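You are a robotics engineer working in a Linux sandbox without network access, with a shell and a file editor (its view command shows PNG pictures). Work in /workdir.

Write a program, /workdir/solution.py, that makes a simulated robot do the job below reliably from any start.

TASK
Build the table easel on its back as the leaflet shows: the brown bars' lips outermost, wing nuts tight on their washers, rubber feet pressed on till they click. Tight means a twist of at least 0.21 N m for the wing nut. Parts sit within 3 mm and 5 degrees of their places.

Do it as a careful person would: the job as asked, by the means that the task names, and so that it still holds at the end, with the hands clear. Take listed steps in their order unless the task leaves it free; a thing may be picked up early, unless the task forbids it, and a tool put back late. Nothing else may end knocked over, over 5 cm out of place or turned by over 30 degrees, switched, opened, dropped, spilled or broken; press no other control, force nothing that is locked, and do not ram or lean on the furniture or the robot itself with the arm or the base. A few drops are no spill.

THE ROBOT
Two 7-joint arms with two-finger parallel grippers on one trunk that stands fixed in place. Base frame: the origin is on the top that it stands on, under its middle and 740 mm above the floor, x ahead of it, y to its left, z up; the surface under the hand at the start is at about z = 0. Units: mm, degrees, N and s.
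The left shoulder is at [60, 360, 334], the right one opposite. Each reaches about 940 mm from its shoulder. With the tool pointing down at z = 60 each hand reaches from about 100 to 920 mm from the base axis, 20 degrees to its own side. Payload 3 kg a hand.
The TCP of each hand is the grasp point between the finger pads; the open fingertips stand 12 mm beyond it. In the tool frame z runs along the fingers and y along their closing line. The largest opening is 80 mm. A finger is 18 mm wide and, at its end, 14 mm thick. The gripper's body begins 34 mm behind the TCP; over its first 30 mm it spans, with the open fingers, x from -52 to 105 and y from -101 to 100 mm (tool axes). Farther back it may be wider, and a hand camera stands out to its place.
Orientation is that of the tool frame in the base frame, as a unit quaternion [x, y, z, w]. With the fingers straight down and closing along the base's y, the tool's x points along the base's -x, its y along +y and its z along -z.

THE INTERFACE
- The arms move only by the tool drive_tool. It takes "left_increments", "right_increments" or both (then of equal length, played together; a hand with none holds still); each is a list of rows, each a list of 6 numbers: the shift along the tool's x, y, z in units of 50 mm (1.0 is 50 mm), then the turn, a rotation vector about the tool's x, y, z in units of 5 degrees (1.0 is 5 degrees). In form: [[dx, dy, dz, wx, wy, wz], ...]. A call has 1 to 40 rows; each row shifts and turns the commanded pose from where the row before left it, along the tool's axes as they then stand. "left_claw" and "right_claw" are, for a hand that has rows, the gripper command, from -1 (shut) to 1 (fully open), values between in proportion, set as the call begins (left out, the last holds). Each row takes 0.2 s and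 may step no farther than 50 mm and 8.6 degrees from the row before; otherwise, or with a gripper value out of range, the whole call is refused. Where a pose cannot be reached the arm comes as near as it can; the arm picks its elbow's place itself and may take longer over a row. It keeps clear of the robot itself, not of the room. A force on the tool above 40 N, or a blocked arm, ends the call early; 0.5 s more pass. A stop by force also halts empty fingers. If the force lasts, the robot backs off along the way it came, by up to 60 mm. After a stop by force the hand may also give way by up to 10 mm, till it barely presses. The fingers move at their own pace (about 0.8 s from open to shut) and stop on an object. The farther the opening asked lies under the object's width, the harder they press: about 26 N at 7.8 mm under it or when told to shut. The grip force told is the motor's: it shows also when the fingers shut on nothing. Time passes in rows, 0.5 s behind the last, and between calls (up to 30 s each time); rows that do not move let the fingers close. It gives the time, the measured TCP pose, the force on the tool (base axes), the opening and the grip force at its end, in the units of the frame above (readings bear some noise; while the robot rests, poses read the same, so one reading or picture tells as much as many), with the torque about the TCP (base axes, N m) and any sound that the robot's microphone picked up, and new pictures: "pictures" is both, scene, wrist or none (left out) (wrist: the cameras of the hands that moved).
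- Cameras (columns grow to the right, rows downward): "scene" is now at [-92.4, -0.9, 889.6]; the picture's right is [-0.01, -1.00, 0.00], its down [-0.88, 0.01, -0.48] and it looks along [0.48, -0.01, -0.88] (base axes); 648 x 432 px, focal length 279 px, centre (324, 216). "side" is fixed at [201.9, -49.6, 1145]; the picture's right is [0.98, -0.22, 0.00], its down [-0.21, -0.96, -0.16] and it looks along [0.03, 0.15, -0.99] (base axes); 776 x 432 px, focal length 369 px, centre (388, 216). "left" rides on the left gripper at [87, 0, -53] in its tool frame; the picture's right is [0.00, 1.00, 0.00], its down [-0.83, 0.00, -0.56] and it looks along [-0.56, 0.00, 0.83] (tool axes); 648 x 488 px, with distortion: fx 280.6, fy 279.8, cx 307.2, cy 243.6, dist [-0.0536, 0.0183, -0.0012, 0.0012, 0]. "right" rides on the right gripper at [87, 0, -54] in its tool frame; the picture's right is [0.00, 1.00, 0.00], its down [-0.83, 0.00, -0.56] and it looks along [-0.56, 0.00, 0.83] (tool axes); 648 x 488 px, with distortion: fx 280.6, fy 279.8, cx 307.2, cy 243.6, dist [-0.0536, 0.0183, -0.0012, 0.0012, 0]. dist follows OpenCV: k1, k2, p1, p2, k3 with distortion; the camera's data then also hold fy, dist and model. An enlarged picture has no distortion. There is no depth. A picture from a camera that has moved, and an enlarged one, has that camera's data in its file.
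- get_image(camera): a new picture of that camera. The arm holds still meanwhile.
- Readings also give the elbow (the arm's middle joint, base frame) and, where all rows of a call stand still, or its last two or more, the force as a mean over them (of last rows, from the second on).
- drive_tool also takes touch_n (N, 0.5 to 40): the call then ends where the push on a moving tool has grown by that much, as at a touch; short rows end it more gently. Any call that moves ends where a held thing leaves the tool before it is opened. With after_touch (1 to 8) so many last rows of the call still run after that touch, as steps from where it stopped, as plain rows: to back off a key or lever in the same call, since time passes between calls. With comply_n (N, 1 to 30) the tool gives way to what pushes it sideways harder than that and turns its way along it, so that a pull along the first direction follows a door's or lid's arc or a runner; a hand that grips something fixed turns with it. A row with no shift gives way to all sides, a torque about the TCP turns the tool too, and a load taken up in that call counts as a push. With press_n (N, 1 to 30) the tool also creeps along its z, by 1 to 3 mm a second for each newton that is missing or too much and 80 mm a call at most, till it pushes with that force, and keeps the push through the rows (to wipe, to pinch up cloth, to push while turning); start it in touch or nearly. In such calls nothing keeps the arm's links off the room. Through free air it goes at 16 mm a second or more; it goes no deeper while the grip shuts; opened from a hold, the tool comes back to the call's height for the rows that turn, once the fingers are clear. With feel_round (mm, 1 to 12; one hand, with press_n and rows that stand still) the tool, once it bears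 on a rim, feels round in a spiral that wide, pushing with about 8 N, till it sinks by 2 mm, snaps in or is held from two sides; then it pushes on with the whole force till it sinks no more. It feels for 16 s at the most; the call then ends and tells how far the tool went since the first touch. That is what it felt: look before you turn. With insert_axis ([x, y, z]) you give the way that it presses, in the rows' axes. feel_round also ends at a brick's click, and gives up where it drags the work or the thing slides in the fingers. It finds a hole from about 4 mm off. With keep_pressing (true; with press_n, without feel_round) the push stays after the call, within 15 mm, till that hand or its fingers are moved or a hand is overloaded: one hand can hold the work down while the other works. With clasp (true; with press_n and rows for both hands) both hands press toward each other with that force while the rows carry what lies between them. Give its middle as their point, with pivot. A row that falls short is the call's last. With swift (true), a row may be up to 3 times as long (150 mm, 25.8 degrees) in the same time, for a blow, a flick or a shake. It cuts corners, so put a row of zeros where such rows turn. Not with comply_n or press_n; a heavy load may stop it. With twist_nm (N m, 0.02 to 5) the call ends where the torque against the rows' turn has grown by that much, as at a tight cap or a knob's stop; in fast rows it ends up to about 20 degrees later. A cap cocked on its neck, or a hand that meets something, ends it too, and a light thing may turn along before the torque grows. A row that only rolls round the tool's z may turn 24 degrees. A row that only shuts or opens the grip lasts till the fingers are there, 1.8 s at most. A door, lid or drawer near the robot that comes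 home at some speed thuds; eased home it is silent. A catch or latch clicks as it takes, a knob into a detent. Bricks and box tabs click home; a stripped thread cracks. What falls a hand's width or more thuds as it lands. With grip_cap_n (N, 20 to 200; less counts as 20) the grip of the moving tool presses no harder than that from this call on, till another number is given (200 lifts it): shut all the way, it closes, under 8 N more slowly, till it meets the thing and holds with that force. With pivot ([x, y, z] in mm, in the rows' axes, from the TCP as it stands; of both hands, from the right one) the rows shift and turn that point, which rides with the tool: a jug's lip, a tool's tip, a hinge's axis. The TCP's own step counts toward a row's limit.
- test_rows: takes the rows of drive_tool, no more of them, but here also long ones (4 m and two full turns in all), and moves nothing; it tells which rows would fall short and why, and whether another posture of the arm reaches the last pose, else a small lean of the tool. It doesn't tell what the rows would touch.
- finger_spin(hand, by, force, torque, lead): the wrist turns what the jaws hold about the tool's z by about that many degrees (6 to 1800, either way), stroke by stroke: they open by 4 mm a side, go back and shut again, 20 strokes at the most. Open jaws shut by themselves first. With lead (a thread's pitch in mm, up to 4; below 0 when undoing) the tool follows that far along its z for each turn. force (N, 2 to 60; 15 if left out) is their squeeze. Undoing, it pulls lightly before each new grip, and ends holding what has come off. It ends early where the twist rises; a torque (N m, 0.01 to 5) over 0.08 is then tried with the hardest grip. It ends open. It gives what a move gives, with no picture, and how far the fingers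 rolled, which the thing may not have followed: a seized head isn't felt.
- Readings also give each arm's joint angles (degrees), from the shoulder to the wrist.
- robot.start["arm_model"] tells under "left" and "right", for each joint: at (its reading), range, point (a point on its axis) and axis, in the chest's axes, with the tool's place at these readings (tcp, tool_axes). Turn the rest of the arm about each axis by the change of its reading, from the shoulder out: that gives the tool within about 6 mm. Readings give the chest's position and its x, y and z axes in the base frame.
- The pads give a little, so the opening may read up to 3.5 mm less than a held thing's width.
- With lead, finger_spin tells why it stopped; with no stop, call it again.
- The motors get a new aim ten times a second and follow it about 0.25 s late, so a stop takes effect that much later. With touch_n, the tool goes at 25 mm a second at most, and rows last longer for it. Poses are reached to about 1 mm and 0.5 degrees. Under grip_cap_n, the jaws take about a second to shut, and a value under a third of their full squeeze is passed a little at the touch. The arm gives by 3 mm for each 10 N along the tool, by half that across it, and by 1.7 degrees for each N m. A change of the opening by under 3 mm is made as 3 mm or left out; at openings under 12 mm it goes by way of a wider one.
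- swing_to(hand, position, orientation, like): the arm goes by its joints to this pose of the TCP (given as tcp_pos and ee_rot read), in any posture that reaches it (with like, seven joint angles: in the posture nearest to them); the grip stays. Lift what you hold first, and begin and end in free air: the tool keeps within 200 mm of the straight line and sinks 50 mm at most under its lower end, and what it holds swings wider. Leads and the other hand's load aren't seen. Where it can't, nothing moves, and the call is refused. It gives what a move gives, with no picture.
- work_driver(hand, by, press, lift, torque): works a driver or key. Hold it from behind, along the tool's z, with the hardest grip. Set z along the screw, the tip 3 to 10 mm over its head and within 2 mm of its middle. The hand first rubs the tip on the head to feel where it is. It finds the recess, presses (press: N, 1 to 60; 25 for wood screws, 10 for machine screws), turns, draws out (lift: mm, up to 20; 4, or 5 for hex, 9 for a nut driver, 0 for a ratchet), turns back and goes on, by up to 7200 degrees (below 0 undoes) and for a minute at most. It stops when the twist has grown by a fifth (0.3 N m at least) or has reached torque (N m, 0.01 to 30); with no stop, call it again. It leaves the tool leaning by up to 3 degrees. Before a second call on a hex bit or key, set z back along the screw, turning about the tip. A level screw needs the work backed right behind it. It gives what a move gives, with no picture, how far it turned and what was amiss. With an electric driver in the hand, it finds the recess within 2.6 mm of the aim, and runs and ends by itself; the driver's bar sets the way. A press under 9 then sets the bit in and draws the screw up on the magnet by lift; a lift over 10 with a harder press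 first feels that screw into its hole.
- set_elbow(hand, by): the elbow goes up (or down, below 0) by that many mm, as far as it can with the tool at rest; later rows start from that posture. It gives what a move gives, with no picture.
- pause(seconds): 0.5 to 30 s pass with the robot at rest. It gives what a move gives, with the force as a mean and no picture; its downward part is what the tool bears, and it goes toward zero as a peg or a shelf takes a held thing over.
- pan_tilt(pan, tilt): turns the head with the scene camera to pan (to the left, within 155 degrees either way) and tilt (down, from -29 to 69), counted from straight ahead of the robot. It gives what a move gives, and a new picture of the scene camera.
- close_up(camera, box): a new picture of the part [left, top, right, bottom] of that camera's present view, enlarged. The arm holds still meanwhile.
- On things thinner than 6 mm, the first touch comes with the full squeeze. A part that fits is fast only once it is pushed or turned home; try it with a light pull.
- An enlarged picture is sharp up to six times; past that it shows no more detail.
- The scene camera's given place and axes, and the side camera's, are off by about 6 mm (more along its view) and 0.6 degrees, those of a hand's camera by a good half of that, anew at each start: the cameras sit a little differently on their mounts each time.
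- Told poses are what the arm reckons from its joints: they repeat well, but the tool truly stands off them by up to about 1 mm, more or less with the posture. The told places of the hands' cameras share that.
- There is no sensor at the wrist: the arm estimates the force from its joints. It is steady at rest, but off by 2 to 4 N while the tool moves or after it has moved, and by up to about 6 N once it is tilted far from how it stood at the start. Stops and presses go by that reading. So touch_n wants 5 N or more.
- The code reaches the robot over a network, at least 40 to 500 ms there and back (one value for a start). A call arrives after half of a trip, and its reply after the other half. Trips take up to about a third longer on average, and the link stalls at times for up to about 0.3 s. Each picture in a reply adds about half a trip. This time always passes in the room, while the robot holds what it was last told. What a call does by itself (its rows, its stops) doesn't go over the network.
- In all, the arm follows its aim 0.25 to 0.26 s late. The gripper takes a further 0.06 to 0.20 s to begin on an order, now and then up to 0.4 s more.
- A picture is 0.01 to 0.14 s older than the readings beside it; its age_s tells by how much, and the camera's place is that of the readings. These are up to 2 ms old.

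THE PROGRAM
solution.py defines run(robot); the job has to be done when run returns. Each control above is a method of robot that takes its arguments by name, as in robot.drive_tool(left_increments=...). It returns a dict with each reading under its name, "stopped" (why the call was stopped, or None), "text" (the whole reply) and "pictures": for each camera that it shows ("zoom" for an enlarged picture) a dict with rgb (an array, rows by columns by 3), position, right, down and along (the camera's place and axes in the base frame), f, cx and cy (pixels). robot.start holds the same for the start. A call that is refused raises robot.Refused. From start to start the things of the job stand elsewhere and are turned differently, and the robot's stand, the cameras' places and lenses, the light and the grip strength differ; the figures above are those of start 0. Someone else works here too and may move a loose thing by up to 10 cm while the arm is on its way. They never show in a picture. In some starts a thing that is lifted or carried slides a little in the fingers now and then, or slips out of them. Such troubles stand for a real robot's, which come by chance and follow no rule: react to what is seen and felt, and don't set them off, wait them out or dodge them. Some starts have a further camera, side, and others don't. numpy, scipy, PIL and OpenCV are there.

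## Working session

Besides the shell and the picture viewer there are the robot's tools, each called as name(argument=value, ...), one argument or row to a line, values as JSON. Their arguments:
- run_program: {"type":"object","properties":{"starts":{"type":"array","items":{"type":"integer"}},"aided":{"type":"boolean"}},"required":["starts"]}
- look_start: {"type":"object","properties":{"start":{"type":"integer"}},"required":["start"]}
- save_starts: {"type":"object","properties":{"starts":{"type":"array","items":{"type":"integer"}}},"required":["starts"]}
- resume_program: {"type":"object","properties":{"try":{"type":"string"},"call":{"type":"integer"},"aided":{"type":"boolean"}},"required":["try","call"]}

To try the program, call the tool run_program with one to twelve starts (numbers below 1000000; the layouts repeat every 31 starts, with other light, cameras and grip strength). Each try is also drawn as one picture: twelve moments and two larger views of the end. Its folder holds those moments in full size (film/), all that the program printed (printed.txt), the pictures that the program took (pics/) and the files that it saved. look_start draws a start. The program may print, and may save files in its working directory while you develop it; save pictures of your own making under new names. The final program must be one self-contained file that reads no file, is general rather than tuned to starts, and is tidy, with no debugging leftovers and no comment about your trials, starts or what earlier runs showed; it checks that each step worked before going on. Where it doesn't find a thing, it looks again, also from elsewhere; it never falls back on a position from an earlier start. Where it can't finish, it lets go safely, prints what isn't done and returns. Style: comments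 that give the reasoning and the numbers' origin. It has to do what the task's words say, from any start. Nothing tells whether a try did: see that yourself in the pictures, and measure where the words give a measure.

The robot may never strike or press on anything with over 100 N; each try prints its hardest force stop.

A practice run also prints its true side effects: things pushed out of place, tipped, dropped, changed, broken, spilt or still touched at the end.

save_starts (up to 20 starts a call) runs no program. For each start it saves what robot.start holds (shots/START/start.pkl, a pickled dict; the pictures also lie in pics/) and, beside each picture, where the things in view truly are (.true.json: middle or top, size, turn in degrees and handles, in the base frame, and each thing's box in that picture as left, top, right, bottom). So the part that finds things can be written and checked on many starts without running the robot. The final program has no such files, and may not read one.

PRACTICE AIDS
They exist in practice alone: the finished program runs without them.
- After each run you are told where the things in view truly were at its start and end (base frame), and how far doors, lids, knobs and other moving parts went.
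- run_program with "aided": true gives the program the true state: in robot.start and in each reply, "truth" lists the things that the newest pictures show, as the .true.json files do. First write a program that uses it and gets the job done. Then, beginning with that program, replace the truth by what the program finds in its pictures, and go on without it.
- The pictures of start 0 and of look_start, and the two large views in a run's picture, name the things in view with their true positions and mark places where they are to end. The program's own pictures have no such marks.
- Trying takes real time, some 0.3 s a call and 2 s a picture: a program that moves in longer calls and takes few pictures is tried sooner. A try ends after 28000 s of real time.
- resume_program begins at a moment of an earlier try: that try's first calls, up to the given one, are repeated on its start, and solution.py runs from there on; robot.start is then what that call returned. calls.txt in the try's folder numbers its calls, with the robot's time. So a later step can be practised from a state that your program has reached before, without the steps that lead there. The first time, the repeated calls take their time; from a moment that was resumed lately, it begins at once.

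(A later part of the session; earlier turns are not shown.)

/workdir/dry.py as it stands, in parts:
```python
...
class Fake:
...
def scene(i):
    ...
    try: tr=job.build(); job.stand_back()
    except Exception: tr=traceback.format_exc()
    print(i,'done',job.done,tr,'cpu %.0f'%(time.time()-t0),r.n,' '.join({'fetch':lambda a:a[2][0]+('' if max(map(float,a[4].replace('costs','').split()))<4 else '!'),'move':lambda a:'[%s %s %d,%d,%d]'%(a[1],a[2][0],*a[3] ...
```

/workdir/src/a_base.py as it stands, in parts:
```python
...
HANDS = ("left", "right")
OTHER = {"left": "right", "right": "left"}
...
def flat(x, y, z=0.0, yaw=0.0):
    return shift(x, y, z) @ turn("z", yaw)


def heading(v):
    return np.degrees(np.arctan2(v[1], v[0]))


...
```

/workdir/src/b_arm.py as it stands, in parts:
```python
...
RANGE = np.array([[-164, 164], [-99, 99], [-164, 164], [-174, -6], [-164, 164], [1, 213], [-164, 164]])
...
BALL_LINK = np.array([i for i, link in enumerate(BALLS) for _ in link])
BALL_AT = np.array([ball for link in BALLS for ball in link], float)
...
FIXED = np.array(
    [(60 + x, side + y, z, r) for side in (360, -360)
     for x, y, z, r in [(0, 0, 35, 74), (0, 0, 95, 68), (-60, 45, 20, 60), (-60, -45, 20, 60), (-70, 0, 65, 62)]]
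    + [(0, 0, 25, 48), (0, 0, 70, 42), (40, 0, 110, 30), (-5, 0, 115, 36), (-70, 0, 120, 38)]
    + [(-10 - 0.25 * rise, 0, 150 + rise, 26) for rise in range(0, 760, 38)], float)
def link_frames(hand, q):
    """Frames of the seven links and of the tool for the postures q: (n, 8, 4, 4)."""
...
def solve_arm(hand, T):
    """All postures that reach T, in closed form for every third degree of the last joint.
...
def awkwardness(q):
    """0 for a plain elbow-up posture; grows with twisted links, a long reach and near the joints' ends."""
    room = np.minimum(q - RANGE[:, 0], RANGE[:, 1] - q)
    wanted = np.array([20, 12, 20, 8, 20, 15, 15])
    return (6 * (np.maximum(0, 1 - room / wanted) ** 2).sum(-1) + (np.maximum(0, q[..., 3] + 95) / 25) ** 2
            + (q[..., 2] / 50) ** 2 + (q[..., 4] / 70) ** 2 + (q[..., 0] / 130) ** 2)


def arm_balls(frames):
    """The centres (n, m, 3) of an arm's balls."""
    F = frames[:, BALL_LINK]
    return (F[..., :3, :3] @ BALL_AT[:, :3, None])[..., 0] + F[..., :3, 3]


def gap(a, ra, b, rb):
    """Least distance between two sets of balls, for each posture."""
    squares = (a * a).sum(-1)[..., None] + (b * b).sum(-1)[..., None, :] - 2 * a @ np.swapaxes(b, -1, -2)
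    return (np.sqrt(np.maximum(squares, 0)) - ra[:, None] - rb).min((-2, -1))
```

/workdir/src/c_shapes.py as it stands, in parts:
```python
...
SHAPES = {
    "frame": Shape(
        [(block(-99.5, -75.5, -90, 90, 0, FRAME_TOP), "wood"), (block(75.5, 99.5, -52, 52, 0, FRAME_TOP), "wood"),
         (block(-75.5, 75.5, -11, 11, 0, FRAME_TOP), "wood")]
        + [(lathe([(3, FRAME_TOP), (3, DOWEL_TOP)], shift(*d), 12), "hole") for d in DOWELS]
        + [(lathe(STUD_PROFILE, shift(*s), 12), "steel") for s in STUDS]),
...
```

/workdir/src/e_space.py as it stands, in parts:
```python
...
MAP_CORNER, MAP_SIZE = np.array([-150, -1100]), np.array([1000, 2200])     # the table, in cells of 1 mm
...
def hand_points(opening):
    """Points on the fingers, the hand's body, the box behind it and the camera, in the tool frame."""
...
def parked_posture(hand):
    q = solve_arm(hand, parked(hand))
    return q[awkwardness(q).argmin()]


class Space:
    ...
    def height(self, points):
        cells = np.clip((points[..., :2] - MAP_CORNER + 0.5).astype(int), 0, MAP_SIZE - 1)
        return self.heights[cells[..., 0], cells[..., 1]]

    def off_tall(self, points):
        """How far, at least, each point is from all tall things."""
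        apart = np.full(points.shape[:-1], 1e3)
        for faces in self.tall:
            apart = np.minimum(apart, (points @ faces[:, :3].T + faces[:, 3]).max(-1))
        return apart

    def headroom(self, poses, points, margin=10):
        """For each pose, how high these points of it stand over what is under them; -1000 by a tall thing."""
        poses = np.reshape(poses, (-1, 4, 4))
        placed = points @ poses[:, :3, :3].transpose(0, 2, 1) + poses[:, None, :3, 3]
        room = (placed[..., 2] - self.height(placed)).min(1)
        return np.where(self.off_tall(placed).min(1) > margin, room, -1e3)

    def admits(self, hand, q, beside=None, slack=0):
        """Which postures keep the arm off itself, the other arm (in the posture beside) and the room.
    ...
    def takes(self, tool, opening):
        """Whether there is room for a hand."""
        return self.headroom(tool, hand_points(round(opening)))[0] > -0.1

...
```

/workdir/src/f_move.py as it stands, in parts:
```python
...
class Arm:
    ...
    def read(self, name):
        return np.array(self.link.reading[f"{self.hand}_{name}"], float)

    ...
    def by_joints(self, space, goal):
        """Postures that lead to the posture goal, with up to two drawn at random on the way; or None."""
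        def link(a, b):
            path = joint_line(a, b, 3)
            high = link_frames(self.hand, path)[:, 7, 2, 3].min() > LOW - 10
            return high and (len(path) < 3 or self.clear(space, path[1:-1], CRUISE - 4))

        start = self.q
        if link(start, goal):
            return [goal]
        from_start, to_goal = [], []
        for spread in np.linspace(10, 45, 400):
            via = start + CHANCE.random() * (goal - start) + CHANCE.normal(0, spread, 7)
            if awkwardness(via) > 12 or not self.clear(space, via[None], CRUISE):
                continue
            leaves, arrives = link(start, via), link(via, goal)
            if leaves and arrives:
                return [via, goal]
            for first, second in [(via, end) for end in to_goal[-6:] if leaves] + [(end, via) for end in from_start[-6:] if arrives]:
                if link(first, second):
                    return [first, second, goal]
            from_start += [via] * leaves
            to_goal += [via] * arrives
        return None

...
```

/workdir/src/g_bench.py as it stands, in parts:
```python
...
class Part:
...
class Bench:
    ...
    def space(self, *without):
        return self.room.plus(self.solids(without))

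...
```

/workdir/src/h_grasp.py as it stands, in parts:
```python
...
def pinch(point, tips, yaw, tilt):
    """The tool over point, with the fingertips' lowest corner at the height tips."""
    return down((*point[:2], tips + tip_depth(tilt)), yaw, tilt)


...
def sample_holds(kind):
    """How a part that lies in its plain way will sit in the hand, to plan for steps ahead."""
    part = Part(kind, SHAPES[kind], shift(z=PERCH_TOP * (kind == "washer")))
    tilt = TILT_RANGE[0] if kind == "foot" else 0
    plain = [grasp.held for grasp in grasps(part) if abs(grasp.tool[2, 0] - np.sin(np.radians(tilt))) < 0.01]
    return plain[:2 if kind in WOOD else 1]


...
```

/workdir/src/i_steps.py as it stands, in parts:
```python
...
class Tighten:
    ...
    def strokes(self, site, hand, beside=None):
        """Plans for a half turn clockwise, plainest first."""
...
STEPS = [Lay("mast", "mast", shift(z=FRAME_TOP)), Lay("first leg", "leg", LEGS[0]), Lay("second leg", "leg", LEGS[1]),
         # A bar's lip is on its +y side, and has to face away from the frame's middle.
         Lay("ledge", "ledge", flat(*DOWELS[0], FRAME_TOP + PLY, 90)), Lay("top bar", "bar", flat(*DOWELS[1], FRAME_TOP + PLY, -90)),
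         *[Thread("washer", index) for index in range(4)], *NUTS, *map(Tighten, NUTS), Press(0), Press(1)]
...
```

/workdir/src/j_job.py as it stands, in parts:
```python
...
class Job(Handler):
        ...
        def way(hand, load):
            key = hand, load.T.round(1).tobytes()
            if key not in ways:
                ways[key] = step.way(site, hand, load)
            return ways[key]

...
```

```bash
cd /workdir && cat src/i_steps.py ex/log.py; cat dbg.py
```

```text
# ---------------------------------------------------------------- the leaflet's steps

# The easel's pose, the room without the easel, and the room with it.
Site = namedtuple("Site", "F loose space")
Way = namedtuple("Way", "plan holder")      # the working hand's plan, and that of the hand that holds the easel
LEGS = [flat(*(a + b) / 2, FRAME_TOP, heading(b - a)) for a, b in zip(STUDS[:2], STUDS[2:])]
NUT_SEAT = BAR_TOP + WASHER_THICK
NUT_START = STUD_TOP - 4.4                  # a nut sinks this far before the thread begins


def plainest(plans):
    """The first plan in a plain posture, or else the least awkward one."""
    best = None
    for plan in filter(None, plans):
        best = min(best or plan, plan, key=lambda plan: plan.cost)
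        if best.cost < 1:
            break
    return best


def holder_for(site, plan, spots):
    """A plan for the other hand to grip the easel at one of these spots while plan is carried out."""
    hand = OTHER[plan.hand]
    for tilt, spot_pose, yaw in itertools.product(TILTS, spots, (0, 180)):
        tool = site.F @ spot_pose @ pinch((0, 0), -1, yaw, tilt)
        if site.space.takes(tool, 34):
            holder = site.space.plan(hand, [raised(tool, 80), tool], beside=plan.path[-1])
            if holder and all(site.space.admits(plan.hand, plan.path, q).all() for q in holder.path[[0, -1]]):
                return holder
    return None


def measure_load(arm, view, give, reaches, slides):
    """How the load truly sits in the fingers, and the support for that; slides are the slips to reckon with."""
    view.hide(None)
    expected, best = view.tool @ arm.load.T, (None, -1)
    for slip in [np.zeros(6)] + slides:
        T = view.tool @ twist(slip) @ arm.load.T
        found = fit(view, arm.load.shape, T, np.array(give, float), reaches, T[:3, :3])
        best = max(best, found, key=lambda find: find[1])
        if best[1] > 0.7:
            break
    note("in hand", arm.load.kind, untwist(inv(expected) @ best[0]), "%.2f" % best[1])  #DBG
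    tag(view, "in hand", kind=arm.load.kind, T0=expected, T1=best[0], score=best[1])  #DBG
    return inv(view.tool) @ best[0], best[1]


class Lay:
    """Lay a stick or a bar over its two pins."""
    phase = "wood"
    SLIDES = [(x, 0, z, 0, pitch, 0) for pitch in (0, 3, -3, 7, -7, 12, -12) for x in (0, 6, -6) for z in (0, 3)]

    def __init__(self, name, kind, place):
        self.name, self.kind, self.place = name, kind, place
        self.drop = (DOWEL_TOP if kind == "mast" else STUD_TOP) - place[2, 3]
        self.hover = STUD_TOP + 22 - place[2, 3]
        self.adds = {name: list(zip(SHAPES[kind].at(place), SHAPES[kind].inks))}

    def way(self, site, hand, load):
        T = site.F @ self.place
        tool = T @ inv(load.T)
        if site.loose.headroom(T, load.shape.cloud)[0] > 3 and site.space.takes(tool, 38):
            plan = site.space.plan(hand, [raised(tool, self.hover), tool])
            return plan and Way(plan, None)
        return None

    def carry_out(self, job, way):
        arm, frame = job.arms[way.plan.hand], job.frame
        arm.travel(job.bench.space(), way.plan)
        # A hole clears its pin by 0.55 mm, and the pin's chamfer adds 1 mm; later tries are nudged by as much.
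        for nudge in ((0, 0), (0, 0), (1.3, 0), (-1.3, 0), (0, 1.3), (0, -1.3)):
            view = arm.look(carry(arm.pose, (30, 0, 0)), 300)
            held, support = measure_load(arm, view, (10, 3, 1, 1, 1.5, 2), (3, 1.5, 0.8, 0.5), self.SLIDES)
            if support > 0.4:
                arm.load.T = held
            view.hide(arm.load)
            job.bench.locate(arm, frame, view)
            tool = frame.T @ self.place @ shift(*nudge) @ inv(arm.load.T)
            arm.go(raised(tool, self.hover - 8))
            arm.centre(raised(tool, self.drop + 2.5))
            arm.sink(raised(arm.aim, -self.drop - 6), 6, 3)
            note("left to go", arm.pose[2, 3] - tool[2, 3])  #DBG
            if arm.pose[2, 3] < tool[2, 3] + 2.2:
                break
            arm.go(raised(tool, self.hover), step=10)
        else:
            raise Trouble(f"the {self.name} would not go over its pins")
        load, arm.aim = arm.load, arm.pose
        arm.let_go()
        arm.go(raised(tool, 85), step=20)
        place = frame.T @ self.place
        view = arm.look(carry(place, load.shape.middle), load.shape.radius + 15)
        T, support = fit(view, load.shape, place, np.array([1.5, 1.5, 1, 0.5, 1, 1]), (3, 1.5, 0.8), place[:3, :3])
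        off = norm(carry(T, load.shape.corners) - carry(place, load.shape.corners)).max()
        note("laid", self.name, untwist(inv(place) @ T), "%.1f %.2f" % (off, support))  #DBG
        tag(view, "laid", kind=self.kind, T0=place, T1=T, score=support)  #DBG
        if support < 0.4 or off > 5:
            job.bench.parts.append(load.at(T))
            raise Trouble(f"the {self.name} did not stay in its place")


def sight_stud(job, arm, stud):
    """Where a stud's axis meets the table, from a close look."""
    for _ in range(2):
        T = shift(*carry(job.frame.T, (*stud, 0)))
        view = arm.look(T[:3, 3] + (0, 0, 45), 14)
        S, support = fit(view, SHAPES["stud"], T, np.array([10, 10, 0, 0, 0, 0.0]), (3, 2, 1, 0.6))
        note("stud", (S - T)[:2, 3], "%.2f" % support)  #DBG
        tag(view, "stud", kind="stud", T0=T, T1=S, score=support)  #DBG
        if support > 0.45:
            return S[:3, 3]
        job.bench.locate(arm, job.frame)
    return carry(job.frame.T, (*stud, 0))


class Thread:
    """Put a washer or a nut on its stud."""
    phase = "nuts"
    SLIDES = [(x, 0, z, 0, pitch, 0) for pitch in (0, 15, -15) for x in (0, 2.5, -2.5) for z in (0, 2.5)]

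    def __init__(self, kind, index):
        self.name, self.kind, self.stud = f"{kind} {index + 1}", kind, STUDS[index]
        self.rest = BAR_TOP if kind == "washer" else NUT_START
        radius, height = (9, WASHER_THICK) if kind == "washer" else (16.5, 18)
        self.adds = {self.name: [(lathe([(radius, self.rest), (radius, self.rest + height)], shift(*self.stud), 12), None)]}
        self.yaw = 0.0          # how the part was put on, against the frame

    def way(self, site, hand, load):
        def plan(yaw):
            tool = site.F @ flat(*self.stud, STUD_TOP, yaw) @ inv(load.T)
            lowest = raised(tool, max(self.rest - STUD_TOP, BAR_TOP + 1.5 - carry(tool, hand_points(0))[:, 2].min()))
            return site.space.takes(lowest, 28) and site.space.plan(hand, [raised(tool, 44), lowest])

        # Fingers that close across the bar are farthest from its lip.
        best = plainest(plan(yaw) for yaw in (90, 270, 60, 120, 240, 300, 30, 150, 210, 330, 0, 180))
        return best and Way(best, None)

    def carry_out(self, job, way):
        arm = job.arms[way.plan.hand]
        arm.travel(job.bench.space(), way.plan)
        view = arm.look(carry(arm.pose @ arm.load.T, arm.load.shape.middle), arm.load.shape.radius + 8)
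        held, support = measure_load(arm, view, (3, 1, 0.7, 2, 5, 10 * (self.kind == "nut")), (2, 1, 0.6), self.SLIDES)
        # What the pick told is surer than this slanting view, unless the part has slid.
        change = untwist(inv(arm.load.T) @ held)
        if support > 0.45 and (norm(change[:3]) > 1.5 or norm(change[3:5]) > 6):
            arm.load.T = held
        top = sight_stud(job, arm, self.stud) + (0, 0, STUD_TOP)
        yaw = heading((arm.aim @ arm.load.T)[:, 0])
        tool, deep = flat(*top, yaw) @ inv(arm.load.T), STUD_TOP - self.rest
        arm.go(raised(tool, 12))
        arm.centre(raised(tool, 2.5))
        arm.sink(raised(arm.aim, -deep - 5), 5, 2)
        note("depth", tool[2, 3] - arm.pose[2, 3])  #DBG
        if arm.pose[2, 3] > tool[2, 3] - 0.6 * deep:
            arm.aim = arm.pose
            arm.feel_in((0, 0, -1))
            note("felt", (tool - arm.pose)[:3, 3])  #DBG
            if arm.pose[2, 3] > tool[2, 3] - 0.6 * deep:
                raise Trouble(f"the {self.name} would not go over its stud")
        self.yaw, arm.aim = yaw - heading(job.frame.T[:, 0]), arm.pose
        arm.let_go(9)
        arm.go(raised(tool, 44), step=12)
        place = flat(*top[:2], self.rest, yaw)
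        view = arm.look(place[:3, 3] + (0, 0, 5), 24)
        view.hiders += SHAPES["stud"].at(shift(*top[:2])) * (self.kind == "washer")
        T, support = fit(view, SHAPES[self.kind], place, np.array([1, 1, 1, 2, 2, 20.0 * (self.kind == "nut")]), (3, 2, 1, 0.6))
        note("threaded", self.name, untwist(inv(place) @ T), "%.2f" % support)  #DBG
        tag(view, "threaded", kind=self.kind, T0=place, T1=T, score=support)  #DBG
        if support < 0.3:
            raise Trouble(f"the {self.name} is not on its stud", top)


class Tighten:
    """Run a nut down by half turns and tighten it, while the other hand holds the far end of the easel."""
    phase, kind = "nuts", None
    GRIP = 14           # the TCP over the nut's underside: the pads have the boss, and the wings between them

    def __init__(self, nut):
        self.name, self.nut, self.stud = f"tightening {nut.name}", nut, nut.stud
        self.spots = [shift(150, 0, FRAME_TOP)] if self.stud[0] < 0 else [leg @ shift(-126) for leg in LEGS]
        self.adds = {nut.name: [(lathe([(16.5, NUT_SEAT), (16.5, NUT_SEAT + 18)], shift(*self.stud), 12), None)]}
        self.bottom = NUT_START

    def strokes(self, site, hand, beside=None):
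        """Plans for a half turn clockwise, plainest first."""
        point = carry(site.F, (*self.stud, NUT_SEAT + self.GRIP))
        plans = []
        for yaw in range(0, 360, 45):
            poses = [down(point, yaw - turned) for turned in (0, 60, 90, 120, 180)]
            if site.loose.headroom(poses, hand_points(20)).min() > 0:
                plans.append(site.space.plan(hand, [raised(poses[0], 55)] + poses, 3, beside))
        return sorted(filter(None, plans), key=lambda plan: plan.cost)

    def way(self, site, hand, _):
        for plan in self.strokes(site, hand)[:2]:
            holder = holder_for(site, plan, self.spots)
            if holder:
                return Way(plan, holder)
        return None

    def sight(self, job, arm):
        """The nut's pose on its stud."""
        F = job.frame.T
        view = arm.look(carry(F, (*self.stud, self.bottom + 9)), 24)
        starts = [F @ flat(*self.stud, self.bottom, self.nut.yaw + yaw) for yaw in range(0, 180, 20)]
        fits = [fit(view, SHAPES["nut"], T, np.array([3, 3, 1.5, 0, 0, 20.0]), (3, 2, 1, 0.6)) for T in starts]
        T, support = max(fits, key=lambda found: found[1])
        note("nut", untwist(inv(starts[0]) @ T), "%.2f" % support)  #DBG
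        tag(view, "nut", kind="nut", T0=starts[0], T1=T, score=support)  #DBG
        if support < 0.4:
            job.bench.locate(arm, job.frame)
            raise Trouble(f"the {self.nut.name} was not made out on its stud")
        return T

    def stroke(self, arm, start, angle):
        """Grip the nut from above start, turn it by up to angle and let go. Tells whether it was tight."""
        arm.sink(start, 7, 5)
        if arm.pose[2, 3] > start[2, 3] + 3:
            raise Trouble("the fingers came down on a nut's wing")
        arm.grip(0)
        slack = arm.opening
        # Aiming 1.5 mm deeper presses with 4 N and follows the thread.
        arm.rise(-1.5)
        stopped = arm.go(*[arm.aim @ turn("z", angle * share) for share in (0.5, 1)], angle=23, twist_nm=0.5)
        # On a seated nut the pads slip round the boss till the wings wedge them apart: by 1.2 mm at 0.5 N m.
        wedged, loaded = arm.opening - slack, arm.read("wrist_torque")[2]
        arm.grip(max(18, arm.opening + 4))
        torque = abs(loaded - arm.read("wrist_torque")[2])
        note("stroke", round(angle), stopped, "slack %.1f wedged %.1f torque %.2f z %.1f" % (slack, wedged, torque, arm.pose[2, 3]))  #DBG
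        return (wedged > 0.8 or stopped is not None) and torque > 0.35

    def carry_out(self, job, way):
        holder = job.hold(job.frame, way.holder)
        arm = holder.other
        plan = next(iter(self.strokes(job.site(), arm.hand, holder.q)), None)
        if not plan:
            raise Trouble("there was no room to turn a nut")
        arm.travel(job.bench.space(), plan)
        arm.grip(18)
        first, nut = heading(plan.poses[0][:, 0]), self.sight(job, arm)
        turned = (first - heading(nut[:, 0]) + 10) % 180 - 10       # where in the stroke the wings now stand
        for _ in range(22):
            start = down((*nut[:2, 3], self.bottom + self.GRIP), first - turned)
            back = wrap(heading(arm.aim[:, 0]) - first + 90) - 90 + turned
            arm.go(at_least(arm.aim, start[2, 3] + 33), step=15)
            arm.go(*[arm.aim @ turn("z", back * share) for share in (0.5, 1)], angle=23)
            arm.go(raised(start, 30))
            tight = self.stroke(arm, start, 180 - turned)
            self.nut.yaw = heading(arm.pose[:, 0]) - heading(job.frame.T[:, 0])
            self.bottom = max(self.bottom - (180 - turned) / 360, NUT_SEAT)     # the pitch is 1 mm
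            turned = (first - heading(arm.pose[:, 0]) + 10) % 180 - 10
            if tight:
                break
        arm.go(raised(arm.aim, 55), step=15)
        seated = self.sight(job, arm)[2, 3] < NUT_SEAT + 3
        holder.let_go()
        holder.go(raised(holder.aim, 80), step=20)
        if not (tight and seated):
            raise Trouble(f"the {self.nut.name} did not come tight on its washer")


class Press:
    """Press a foot on its peg, while the other hand holds that leg."""
    phase, kind = "feet", "foot"
    RUN = PEG_ROOT - PEG_TIP + 10       # the push starts 10 mm before the peg
    SLIDES = [(x, 0, z, 0, pitch, 0) for pitch in (0, 15, -15) for x in (0, 3, -3) for z in (0, 3)]

    def __init__(self, index):
        self.name, self.leg = f"foot {index + 1}", LEGS[index]
        self.place = self.leg @ shift(PEG_ROOT, 0, PLY / 2) @ turn("y", -90)
        self.adds = {self.name: [(SHAPES["foot"].at(self.place)[0], None)]}

    def seated(self, F, load):
        return min((F @ self.place @ turn("z", flip) @ inv(load.T) for flip in (0, 180)), key=lambda tool: tool[2, 2])

    def way(self, site, hand, load):
        tool, along = self.seated(site.F, load), (site.F @ self.leg)[:3, 0]
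        start, end = shift(*-self.RUN * along) @ tool, shift(*10 * along) @ tool
        if tool[2, 2] < -0.5 and site.space.takes(tool, 30) and site.space.takes(start, 30):
            plan = site.space.plan(hand, [raised(start, 60), start, end])
            holder = plan and holder_for(site, plan, [self.leg @ shift(x) for x in (40, 15, 55)])
            return holder and Way(plan, holder)
        return None

    def carry_out(self, job, way):
        arm, frame = job.arms[way.plan.hand], job.frame
        arm.travel(job.bench.space(), way.plan)
        arm.anchored = True
        holder = job.hold(frame, way.holder)
        leg = frame.T @ self.leg
        view = arm.look(carry(arm.pose @ arm.load.T, arm.load.shape.middle), 22)
        held, support = measure_load(arm, view, (0.7, 1, 3, 2, 5, 0), (2, 1, 0.6), self.SLIDES)
        change = untwist(inv(arm.load.T) @ held)
        if support > 0.45 and (norm(change[:3]) > 1.5 or norm(change[3:5]) > 6):
            arm.load.T = held
        along = leg[:3, 0]
        arm.go(shift(*-self.RUN * along) @ self.seated(frame.T, arm.load), step=15)
        view = arm.look(carry(leg, (PEG_ROOT, 0, 6)), 35)
        T, support = fit(view, SHAPES["leg"], leg, np.array([3, 3, 0, 0, 0, 0.0]), (3, 2, 1, 0.6))
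        note("peg", untwist(inv(leg) @ T), "%.2f" % support)  #DBG
        tag(view, "peg", kind="leg", T0=leg, T1=T, score=support)  #DBG
        tool = shift(*(T - leg)[:3, 3] * (support > 0.4)) @ self.seated(frame.T, arm.load)
        arm.centre(shift(*(7 - self.RUN) * along) @ tool)
        clicked = self.push(arm, tool, along)
        if clicked:
            arm.let_go()
        arm.go(shift(*-self.RUN * along) @ tool, step=8)
        arm.anchored = False
        holder.let_go()
        for hand in (holder, arm):
            hand.go(raised(hand.aim, 70), step=20)
        if not clicked:
            raise Trouble(f"the {self.name} did not click")

    @staticmethod
    def push(arm, tool, along):
        """Push the foot over the peg and home; tells whether it clicked."""
        def short():
            return (tool - arm.pose)[:3, 3] @ along

        arm.sink(shift(*14 * along) @ arm.aim, 6, 2)
        note("short", short())  #DBG
        if short() > 8:
            arm.aim = arm.pose
            arm.feel_in(along)
            note("felt", short())  #DBG
            if short() > 8:
                return False
        # The push grows by about 5 N a step; such fits take 24 N at the most.
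        before = arm.read("force")
        for _ in range(10):
            if "heard" in arm.link.reading["text"] or (before - arm.read("force")) @ along > 28:
                break
            arm.go(shift(*2.5 * along) @ arm.aim, step=1.3)
            note("push", round(short(), 1), (before - arm.read("force")) @ along, "heard" in arm.link.reading["text"])  #DBG
        clicked, arm.aim = "heard" in arm.link.reading["text"], arm.pose
        return clicked


NUTS = [Thread("nut", index) for index in range(4)]
STEPS = [Lay("mast", "mast", shift(z=FRAME_TOP)), Lay("first leg", "leg", LEGS[0]), Lay("second leg", "leg", LEGS[1]),
         # A bar's lip is on its +y side, and has to face away from the frame's middle.
         Lay("ledge", "ledge", flat(*DOWELS[0], FRAME_TOP + PLY, 90)), Lay("top bar", "bar", flat(*DOWELS[1], FRAME_TOP + PLY, -90)),
         *[Thread("washer", index) for index in range(4)], *NUTS, *map(Tighten, NUTS), Press(0), Press(1)]


@lru_cache(None)
def easel(done):
    """The easel's shape once so many steps are done."""
    pieces = {"frame": list(zip(SHAPES["frame"].solids, SHAPES["frame"].inks))}
    for step in STEPS[:done]:
        pieces.update(step.adds)
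    return Shape([solid for piece in pieces.values() for solid in piece])

import pickle,time,traceback
np.set_printoptions(precision=2,suppress=True,linewidth=200)
LOG=open('log.txt','w'); VIEWS=[]; STATE=dict(n=0,t=0,truth=[],level=1)
def note(*a,level=1):
    if level<=STATE['level']: print('%d %.0f'%(STATE['n'],STATE['t']),*a,file=LOG,flush=True)
def tag(view,name,**k):
    VIEWS.append(dict(name=name,n=view.n,tool=view.tool,T=view.T,opening=view.opening,mat=view.mat,f=view.f,centre=view.centre,hiders=list(view.hiders),**k))
_init=View.__init__
def _new(self,*a): _init(self,*a); self.n=STATE['n']
View.__init__=_new
class Spy:
    def __init__(s,r): s.r=r; s.start=r.start; s.Refused=r.Refused; s.f=open('spy.txt','w'); STATE['truth']+=r.start.get('truth',[])
    def __getattr__(s,name):
        def f(**k):
            short={a:('%dx'%len(b) if 'increments' in a else np.round(b,2).tolist() if isinstance(b,(list,float)) else b) for a,b in k.items()}
            try: r=getattr(s.r,name)(**k)
            except s.r.Refused as e:
                STATE['n']+=1; print(STATE['n'],name,short,'REFUSED',e,file=s.f,flush=True); raise
            STATE['n']+=1; STATE['t']=r.get('t',STATE['t']); STATE['truth']+=r.get('truth',[])
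            h=[h for h in HANDS if any(h in str(x) for x in list(k)+[k.get('hand'),k.get('camera')])]
            extra=[l for l in r['text'].split('\n') if not l.startswith(('left_','right_','t:','chest','head pan'))]
            print(STATE['n'],'%.1f'%STATE['t'],name,short,*['| %s p%s F%s M%s o%s q%s'%(x[0],r.get(x+'_tcp_pos'),r.get(x+'_force'),r.get(x+'_wrist_torque'),r.get(x+'_opening'),np.round(r.get(x+'_joint angles',[])).astype(int).tolist()) for x in h],' / '.join(extra)[:400] if name!='close_up' else '',file=s.f,flush=True)
            return r
        return f
_run=globals().get('run')
def run(robot):
    t=time.process_time()
    try: (globals().get('main') or _run)(Spy(robot))
    except Exception: note(traceback.format_exc())
    note('END cpu %.0f'%(time.process_time()-t))
    pickle.dump(dict(views=VIEWS,truth=STATE['truth'],extra=STATE.get('extra')),open('views.pkl','wb')); print('\n'*3000)
import pickle,glob,json,os,time
exec(''.join(open(f).read() for f in sorted(glob.glob('src/*.py'))))
np.set_printoptions(precision=2,suppress=True,linewidth=200)
def overlay(view,items,k=1,reach=1.0):
    im=cv2.resize(view.rgb.astype(np.uint8)[...,::-1].copy(),None,fx=k,fy=k,interpolation=cv2.INTER_CUBIC)
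    for shape,T in items:
        P,found,n,sc,w=find_edges(view,shape,T,reach)
        for p,f,ww in zip(view.project(carry(T,P)),found,w):
            cv2.circle(im,tuple(((p+.5)*k*8-4).astype(int)),8,(0,0,255) if ww>.3 else (255,0,255),-1,cv2.LINE_AA,3)
    return im
def grid(ims,cols,out='pics/a.png',w=None):
    if w: ims=[cv2.resize(i,(w,w*3//4),interpolation=cv2.INTER_AREA) for i in ims]
    ims=list(ims)
    while len(ims)%cols: ims.append(ims[0]*0)
    cv2.imwrite(out,np.vstack([np.hstack(ims[i:i+cols]) for i in range(0,len(ims),cols)]))


LEVEL=1
def note(*a,level=1):
    if level<=LEVEL: print(*a)
def tag(*a,**k): pass
@lru_cache(None)
def pic_index(folder):
    calls=[l.split() for l in open(folder+'/calls.txt')]; ns=[int(c[0]) for c in calls if c[3]=='close_up']
    return dict(zip(ns,sorted(glob.glob(folder+'/pics/*_zoom.png'),key=lambda f:int(os.path.basename(f).split('_')[0]))))
def pic_of(d,folder):
    return pic_index(folder)[d['n']]
KIND={'frame':'frame','leg':'leg','mast':'mast','ledge':'ledge','bar':'bar','washer':'washer','nut':'nut','foot':'foot','board':'board'}
def true_parts(s):
    import lay
    return [(t['name'].split()[-1],np.array(t['centre']),t['yaw'],t['tilt']) for t in lay.truth(s%31) if t['name'].split()[-1] in KIND]
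def view_of(d,folder):
    v=View.__new__(View); v.rgb=cv2.imread(pic_of(d,folder))[...,::-1].astype(np.float32); v.size=np.array(v.rgb.shape[1::-1])
    for k in ('tool','T','opening','mat','f','centre'): setattr(v,k,d[k])
    v.hiders=[carry(v.tool,s) for s in hand_solids(v.opening)]; v.inked=lru_cache(None)(lambda name: v.ink(cv2.GaussianBlur(v.rgb,(0,0),0.8),name)); v.d=d; v.hiders=d.get('hiders',v.hiders)
    return v
def load(run,s):
    folder='runs/%03d_start%d'%(run,s); c=pickle.load(open(folder+'/views.pkl','rb')); c['folder']=folder; return c
def old_views(s):
    c=pickle.load(open(f'runs/023_start{s}/cap.pkl','rb')); FX=pickle.load(open('seat023.pkl','rb')); out=[]
    for d in c['survey']:
        T=d['told']; pic=dict(rgb=d['rgb'],f=d['f'][0],cx=d['centre'][0]+.5,cy=d['centre'][1]+.5,right=T[:3,0],down=T[:3,1],along=T[:3,2])
        v=View(pic,d['tool'][:3,3],d['opening'],MOUNT@FX[s,d['hand']],None); v.who=d['hand']; out.append(v)
    for v in out: v.mat=mat_colour([u for u in out if u.who==v.who][-1].rgb)
    return out
```

```bash
cd /workdir; cat lay.py t2.py; nproc; ls runs | tail -8
```

```text
import pickle,json,glob,numpy as np,cv2
def truth(i):
    out=[]
    for f in glob.glob(f'shots/{i}/pics/*.true.json'):
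        for t in json.load(open(f))['things']:
            if 'yaw' not in t: print('NOYAW',i,t); continue
            if not any(o['name']==t['name'] and o['centre']==t['centre'] for o in out): out.append(t)
    return out
if __name__=='__main__':
    ims=[]
    for i in range(31):
        s=pickle.load(open(f'shots/{i}/start.pkl','rb'))
        T=truth(i)
        print(i,list(s['pictures']),'head' if 'head pan, tilt' in s else '',np.round(s['left_tcp_pos']),np.round(s['right_tcp_pos']))
        print('    ',' | '.join(f"{t['name'].split()[-1]} {t['centre'][0]:.0f},{t['centre'][1]:.0f},{t['centre'][2]:.0f} y{t['yaw']:.0f}"+(f" t{t['tilt']}" if t['tilt'] and 'leg' not in t['name'] else '') for t in sorted(T,key=lambda t:t['name'])))
        im=np.full((330,480,3),255,np.uint8)
        P=lambda x,y:(int(240-y*0.27),int(270-x*0.33*0.82))
        for t in T:
            sx,sy,sz=t['size']
            if t['name']=='easel leg': sx,sy=266,18
            a=np.radians(t['yaw']);c=np.array(t['centre'][:2])
            R=np.array([[np.cos(a),-np.sin(a)],[np.sin(a),np.cos(a)]])
            pts=np.array([P(*(c+R@np.array([u*sx/2,v*sy/2]))) for u,v in((1,1),(1,-1),(-1,-1),(-1,1))])
            col={'frame':(0,0,255),'leg':(0,150,200),'mast':(0,150,0),'nut':(0,200,200),'foot':(0,0,0),'board':(255,0,0),'leaflet':(150,150,150)}.get(t['name'].split()[-1],(30,60,120))
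            cv2.polylines(im,[pts],True,col,1)
            cv2.line(im,P(*c),P(*(c+R@np.array([sx/2,0]))),col,1)
        for y in(360,-360): cv2.circle(im,P(60,y),22,(100,100,100),1)
        cv2.circle(im,P(0,0),12,(0,0,0),1)
        cv2.putText(im,str(i),(10,30),0,1,(255,0,0),2)
        ims.append(im[50:310])
        cv2.putText(ims[-1],str(i),(10,30),0,1,(255,0,0),2)
    ims.append(ims[0]*0)
    cv2.imwrite('pics/lay.png',np.vstack([np.hstack(ims[i:i+4]) for i in range(0,32,4)]))
from dry import *
import sys
i=int(sys.argv[1]); WHY=[]
_c=Arm.clear
def clear(self,space,path,headroom,margin=10):
    ok=_c(self,space,path,headroom,margin)
    if not ok:
        a=space.admits(self.hand,path,self.other.q); poses=link_frames(self.hand,path)[:,7]
        pts=hand_points(10*int(np.ceil(self.opening/10)))
        if not a.all():
            q=path[np.argmin(a)][None]; b=arm_balls(link_frames(self.hand,q)); R=BALL_AT[:,3]; o=arm_balls(link_frames(self.other.hand,self.other.q)); mv=BALL_LINK>1; L=(BALL_LINK>1)&(BALL_LINK<7)
            why='range' if ((q<RANGE[:,0])|(q>RANGE[:,1])).any() else 'self%.0f fix%.0f other%.0f tall%.0f low%.0f'%(gap(b[:,BALL_LINK>3],R[BALL_LINK>3],b[:,BALL_LINK<2],R[BALL_LINK<2])[0],gap(b[:,mv],R[mv],FIXED[:,:3],FIXED[:,3])[0],gap(b[:,mv],R[mv],o,R)[0],(space.off_tall(b[:,L])-R[L]).min(),(b[:,L,2]-R[L]-space.height(b[:,L])).min())
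        else: why='hand%.0f'%space.headroom(poses,pts,margin).min()+(' load%.0f'%space.headroom(poses,carry(self.load.T,self.load.shape.cloud),margin).min() if self.load else '')
        WHY.append('%s z%.0f h%d %s'%(sys._getframe(1).f_code.co_name[3:],poses[-1][2,3],headroom,why))
    return ok
Arm.clear=clear
_t=Arm.travel
def travel(self,space,plan):
    WHY.clear(); a=self.aim; q=self.q
    try: return _t(self,space,plan)
    except Trouble as e: print(e,self.hand,a[:3,3],q.round(),'->',plan.poses[0][:3,3],plan.path[0].round(),self.load and self.load.kind); print(' | '.join(WHY[:int(sys.argv[2])])); sys.exit()
Arm.travel=travel
r=Fake(); job=Job(r); job.bench.parts,job.bench.room=scene(i); job.bench.table=np.ones(MAP_SIZE,np.uint8); job.bench.survey=lambda: None
job.build()
2
024_start8
025_start5
026_start38
026_start39
026_start42
026_start46
026_start52
026_start59
```

View /workdir/start0/pics/000_scene.png

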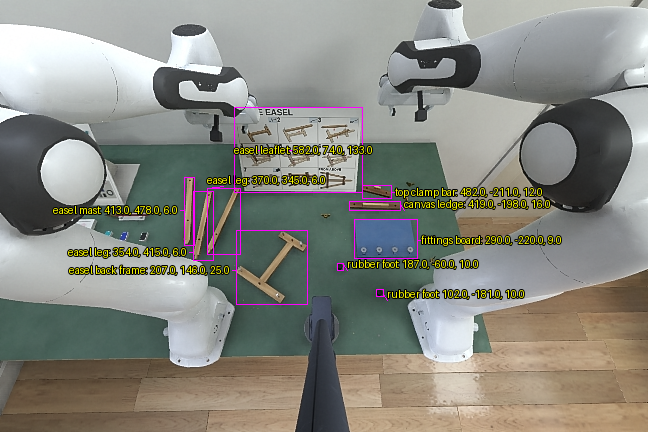

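```bash
cd /workdir && python - <<'E'
import re
p='src/f_move.py'; s=open(p).read()
s=s.replace("""            from_start += [via] * leaves
            to_goal += [via] * arrives
""","""            if leaves:
                from_start.append(via)
            if arrives:
                to_goal.append(via)
""")
open(p,'w').write(s)
p='dry.py'; s=open(p).read()
s=s.replace("tr=traceback.format_exc()","tr=' '.join(traceback.format_exc().splitlines()[-3:])")
open(p,'w').write(s)
E
(timeout 550 python dry.py 0 2 3 6 9 12 | grep -v NOYAW > d0.txt &  timeout 550 python dry.py 10 20 22 27 28 30 | grep -v NOYAW > d1.txt; wait); cut -c1-420 d0.txt d1.txt
```

```text
While standing back, the left arm fell short or met something.
0 done 15 the left arm fell short or met something cpu 9 {'rows': 1284, 'swing': 16} ? ? [frame r 310,120,90] l r l r r [frame l 280,120,29] r l l l r! r r r r r <the left arm fell short or met something> <the left arm fell short or met something> <the left arm fell short or met something> <the left arm fell short or met something> <the left arm fell short or met something> <the left arm fell short or met something> 
2 done 9 the right arm found no way cpu 20 {'rows': 776, 'swing': 43} l! r l! <the left arm fell short or met something> [leg r 288,328,45] r r r [frame r 280,120,29] l! l l l r! <the right arm found no way> r! <the right arm found no way> r! <the right arm found no way> r! <the right arm found no way> r! <the right arm found no way> r! <the right arm found no way> r! <the right arm found no way> r! <the right arm fo
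3 done 4 no bar could be reached cpu 1 {'rows': 359, 'swing': 8} [frame r 310,200,29] l r l r <no bar could be reached> <no bar could be reached> <no bar could be reached> <no bar could be reached> <no bar could be reached> <no bar could be reached> <no bar could be reached> <no bar could be reached>
6 done 9 the right arm found no way cpu 17 {'rows': 590, 'swing': 15} [frame r 310,160,90] l l l l l! [frame l 280,120,29] l! l l l! r <the right arm found no way> r <the right arm found no way> r <the right arm found no way> r <the right arm found no way> r <the right arm found no way> r <the right arm found no way> r <the right arm found no way> r <the right arm found no way>
While standing back, the left arm fell short or met something.
9 done 15 the left arm fell short or met something cpu 8 {'rows': 1128, 'swing': 37} [frame r 310,120,90] l l l r r [frame l 280,120,29] l! l l l! r! r r l r r <the left arm fell short or met something> <the left arm fell short or met something> <the left arm fell short or met something> <the left arm fell short or met something> <the left arm fell short or met something> <the left arm fell short or met something> <t
12 done 4 no bar could be reached cpu 1 {'rows': 297, 'swing': 10} l r r l <no bar could be reached> <no bar could be reached> <no bar could be reached> <no bar could be reached> <no bar could be reached> <no bar could be reached> <no bar could be reached> <no bar could be reached>
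While standing back, the left arm fell short or met something.
10 done 15 the left arm fell short or met something cpu 10 {'rows': 1340, 'swing': 22} [frame r 310,120,90] l r l r r [frame l 280,120,29] l! l l l r l r r! r r <the left arm fell short or met something> <the left arm fell short or met something> <the left arm fell short or met something> <the left arm fell short or met something> <the left arm fell short or met something> <the left arm fell short or met something> <
20 done 12 no nut could be reached cpu 7 {'rows': 1006, 'swing': 10} [frame r 310,80,90] l r l r r [frame l 280,120,29] l! l l l r r r <no nut could be reached> <no nut could be reached> <no nut could be reached> <no nut could be reached> <no nut could be reached> <no nut could be reached> <no nut could be reached> <no nut could be reached>
22 done 4 no bar could be reached cpu 1 {'rows': 379, 'swing': 7} r l [leg r 235,-170,0] l r <no bar could be reached> <no bar could be reached> <no bar could be reached> <no bar could be reached> <no bar could be reached> <no bar could be reached> <no bar could be reached> <no bar could be reached>
27 done 12 no nut is to be seen cpu 8 {'rows': 968, 'swing': 20} [frame l 310,120,90] l r l r l [frame l 280,120,29] l! l l l r r l <the left arm fell short or met something> r <no nut is to be seen> <no nut is to be seen> <no nut is to be seen> <no nut is to be seen> <no nut is to be seen> <no nut is to be seen> <no nut is to be seen> <no nut is to be seen>
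28 done 4 no bar could be reached cpu 1 {'rows': 258, 'swing': 7} l r l r <no bar could be reached> <no bar could be reached> <no bar could be reached> <no bar could be reached> <no bar could be reached> <no bar could be reached> <no bar could be reached> <no bar could be reached>
30 done 11 no nut could be reached cpu 7 {'rows': 742, 'swing': 11} l l l r r [frame l 280,120,29] l! l l l r r <no nut could be reached> <no nut could be reached> <no nut could be reached> <no nut could be reached> <no nut could be reached> <no nut could be reached> <no nut could be reached> <no nut could be reached>
```

```bash
cd /workdir && cat > t3.py <<'E'
from dry import *
r=Fake(); job=Job(r); job.bench.parts,job.bench.room=scene(int(sys.argv[1])); job.bench.table=np.ones(MAP_SIZE,np.uint8); job.bench.survey=lambda: None
job.bench.parts=[p for p in job.bench.parts if p.kind in('frame','board','foot')]
def cost(index,F):
    step,site=STEPS[index],job.site(index,F)
    loads=[Part(step.kind,SHAPES[step.kind],h) for h in sample_holds(step.kind)] if step.kind else [None]
    out=''
    for hand in HANDS:
        ws=[w for w in (step.way(site,hand,l) for l in loads) if w]
        out+=hand[0]+('/'.join('%.1f'%p.cost for p in min(ws,key=lambda w:max(p.cost for p in w if p)) if p) if ws else '-')
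    return out
for F in eval(sys.argv[2]):
    print(F,' | '.join(cost(i,flat(F[0],F[1],0,F[2])) for i in (9,10,11,12,13,14,15,16,17,18)))
E
python t3.py 0 "[(310,120,90),(310,60,90),(310,0,90),(340,60,90),(280,120,30),(340,60,60),(340,60,0),(340,0,120),(310,120,180),(310,120,-90),(370,60,90)]" | grep -v NOYAW
```

```text
(310, 120, 90) l0.2r0.2 | l0.1r0.1 | l8.3r0.3 | l1.6r0.2 | l-r0.6/3.9 | l-r0.4/3.9 | l12.6/2.1r- | l1.5/0.2r- | l-r- | l-r-
(310, 60, 90) l0.2r0.2 | l0.1r0.1 | l-r0.2 | l0.1r0.2 | l-r- | l-r- | l-r- | l-r- | l-r- | l-r-
(310, 0, 90) l0.3r1.7 | l0.2r0.1 | l0.2r0.2 | l0.1r0.2 | l-r- | l-r0.4/1.3 | l0.6/4.7r- | l0.4/4.7r- | l-r- | l-r2.0/0.1
(340, 60, 90) l0.2r0.2 | l0.1r0.1 | l1.7r0.2 | l0.1r0.2 | l-r0.6/3.1 | l-r- | l1.8/0.2r- | l0.5/0.2r- | l-r- | l-r-
(280, 120, 30) l8.4r0.3 | l0.2r0.2 | l2.3r0.2 | l0.1r0.2 | l-r0.6/0.0 | l-r0.6/0.0 | l1.8/0.4r- | l0.4/0.4r- | l-r- | l-r-
(340, 60, 60) l0.2r0.2 | l0.7r0.1 | l0.1r0.2 | l0.1r0.2 | l-r- | l-r- | l0.5/0.3r- | l-r- | l-r- | l-r-
(340, 60, 0) l-r0.3 | l0.2r0.2 | l0.1r0.1 | l0.1r0.1 | l-r- | l-r- | l-r- | l-r- | l-r- | l-r-
(340, 0, 120) l0.2r0.1 | l0.1r0.1 | l0.2r0.2 | l0.2r0.2 | l-r0.8/5.8 | l-r- | l0.6/0.1r- | l0.5/0.1r- | l-r- | l-r-
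(310, 120, 180) l0.1r0.1 | l0.0r0.6 | l2.6r0.3 | l8.1r0.3 | l0.4/0.3r0.4/5.3 | l0.5/0.3r0.4/5.3 | l-r- | l-r- | l-r- | l-r-
(310, 120, -90) l0.0r0.2 | l8.2r0.3 | l0.1r0.2 | l0.2r0.2 | l0.5/0.2r- | l-r- | l-r0.4/0.0 | l-r0.5/0.0 | l-r- | l-r-
(370, 60, 90) l0.2r0.2 | l0.1r0.1 | l0.1r0.2 | l0.1r0.2 | l-r0.6/0.0 | l-r- | l0.5/0.2r- | l-r- | l-r- | l-r-
```

```bash
cd /workdir && cat > t4.py <<'E'
from dry import *
def why(space,hand,path,beside=None):
    a=space.admits(hand,path,beside)
    if a.all(): return 'ok'
    q=path[np.argmin(a)][None]; b=arm_balls(link_frames(hand,q)); R=BALL_AT[:,3]; o=arm_balls(link_frames(OTHER[hand],parked_posture(OTHER[hand]) if beside is None else beside)); mv=BALL_LINK>1; L=(BALL_LINK>1)&(BALL_LINK<7)
    if ((q<RANGE[:,0])|(q>RANGE[:,1])).any(): return 'range'
    d=dict(self=gap(b[:,BALL_LINK>3],R[BALL_LINK>3],b[:,BALL_LINK<2],R[BALL_LINK<2])[0]-15,fix=gap(b[:,mv],R[mv],FIXED[:,:3],FIXED[:,3])[0]-12,other=gap(b[:,mv],R[mv],o,R)[0]-38,tall=(space.off_tall(b[:,L])-R[L]).min()-12,low=(b[:,L,2]-R[L]-space.height(b[:,L])).min()-15)
    return ''.join('%s%.0f'%kv for kv in d.items() if kv[1]<=0)
if __name__=='__main__':
  r=Fake(); job=Job(r); job.bench.parts,job.bench.room=scene(int(sys.argv[1])); job.bench.table=np.ones(MAP_SIZE,np.uint8); job.bench.survey=lambda: None
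  job.bench.parts=[p for p in job.bench.parts if p.kind in('frame','board','foot')]
  F=flat(310,60,0,90)
  for index,hand in((13,'right'),(14,'right'),(15,'left'),(16,'left')):
    step,site=STEPS[index],job.site(index,F); S=step.strokes(site,hand); print(index,[(round(heading(p.poses[0][:,0])),round(p.cost,1)) for p in S])
    if not S: continue
    plan=S[0]; h=OTHER[hand]; out=[]
    for tilt,sp,yaw in itertools.product((0,-36,36),step.spots,(0,180)):
        tool=site.F@sp@pinch((0,0),-1,yaw,tilt)
        if not site.space.takes(tool,34): out.append('takes%.0f'%site.space.headroom(tool,hand_points(34))[0]); continue
        q=solve_arm(h,tool)
        if not len(q): out.append('noik'); continue
        q=q[awkwardness(q).argmin()]; out.append('%.1f %s %s'%(awkwardness(q),why(site.space,h,q[None],plan.path[-1]),why(site.space,hand,plan.path,q)))
    print('   ',' | '.join(out))
E
python t4.py 0 | grep -v NOYAW
```

```text
13 [(45, np.float64(0.8)), (0, np.float64(0.8)), (-45, np.float64(0.8)), (90, np.float64(5.9))]
    0.7 ok ok | 0.7 ok ok | 1.7 ok ok | takes-13 | takes-32 | 1.7 ok ok
14 [(0, np.float64(0.4)), (45, np.float64(0.4)), (-45, np.float64(0.4)), (90, np.float64(6.4))]
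    0.7 ok ok | 0.7 ok ok | 1.7 ok ok | takes-13 | takes-32 | 1.7 ok ok
15 []
16 [(-45, np.float64(0.6)), (-90, np.float64(0.6)), (-135, np.float64(0.6)), (180, np.float64(5.8))]
    takes-7 | takes-7 | takes-1000 | takes-1000 | takes-15 | takes-7 | takes-15 | takes-1000 | takes-7 | takes-15 | takes-1000 | takes-15
```

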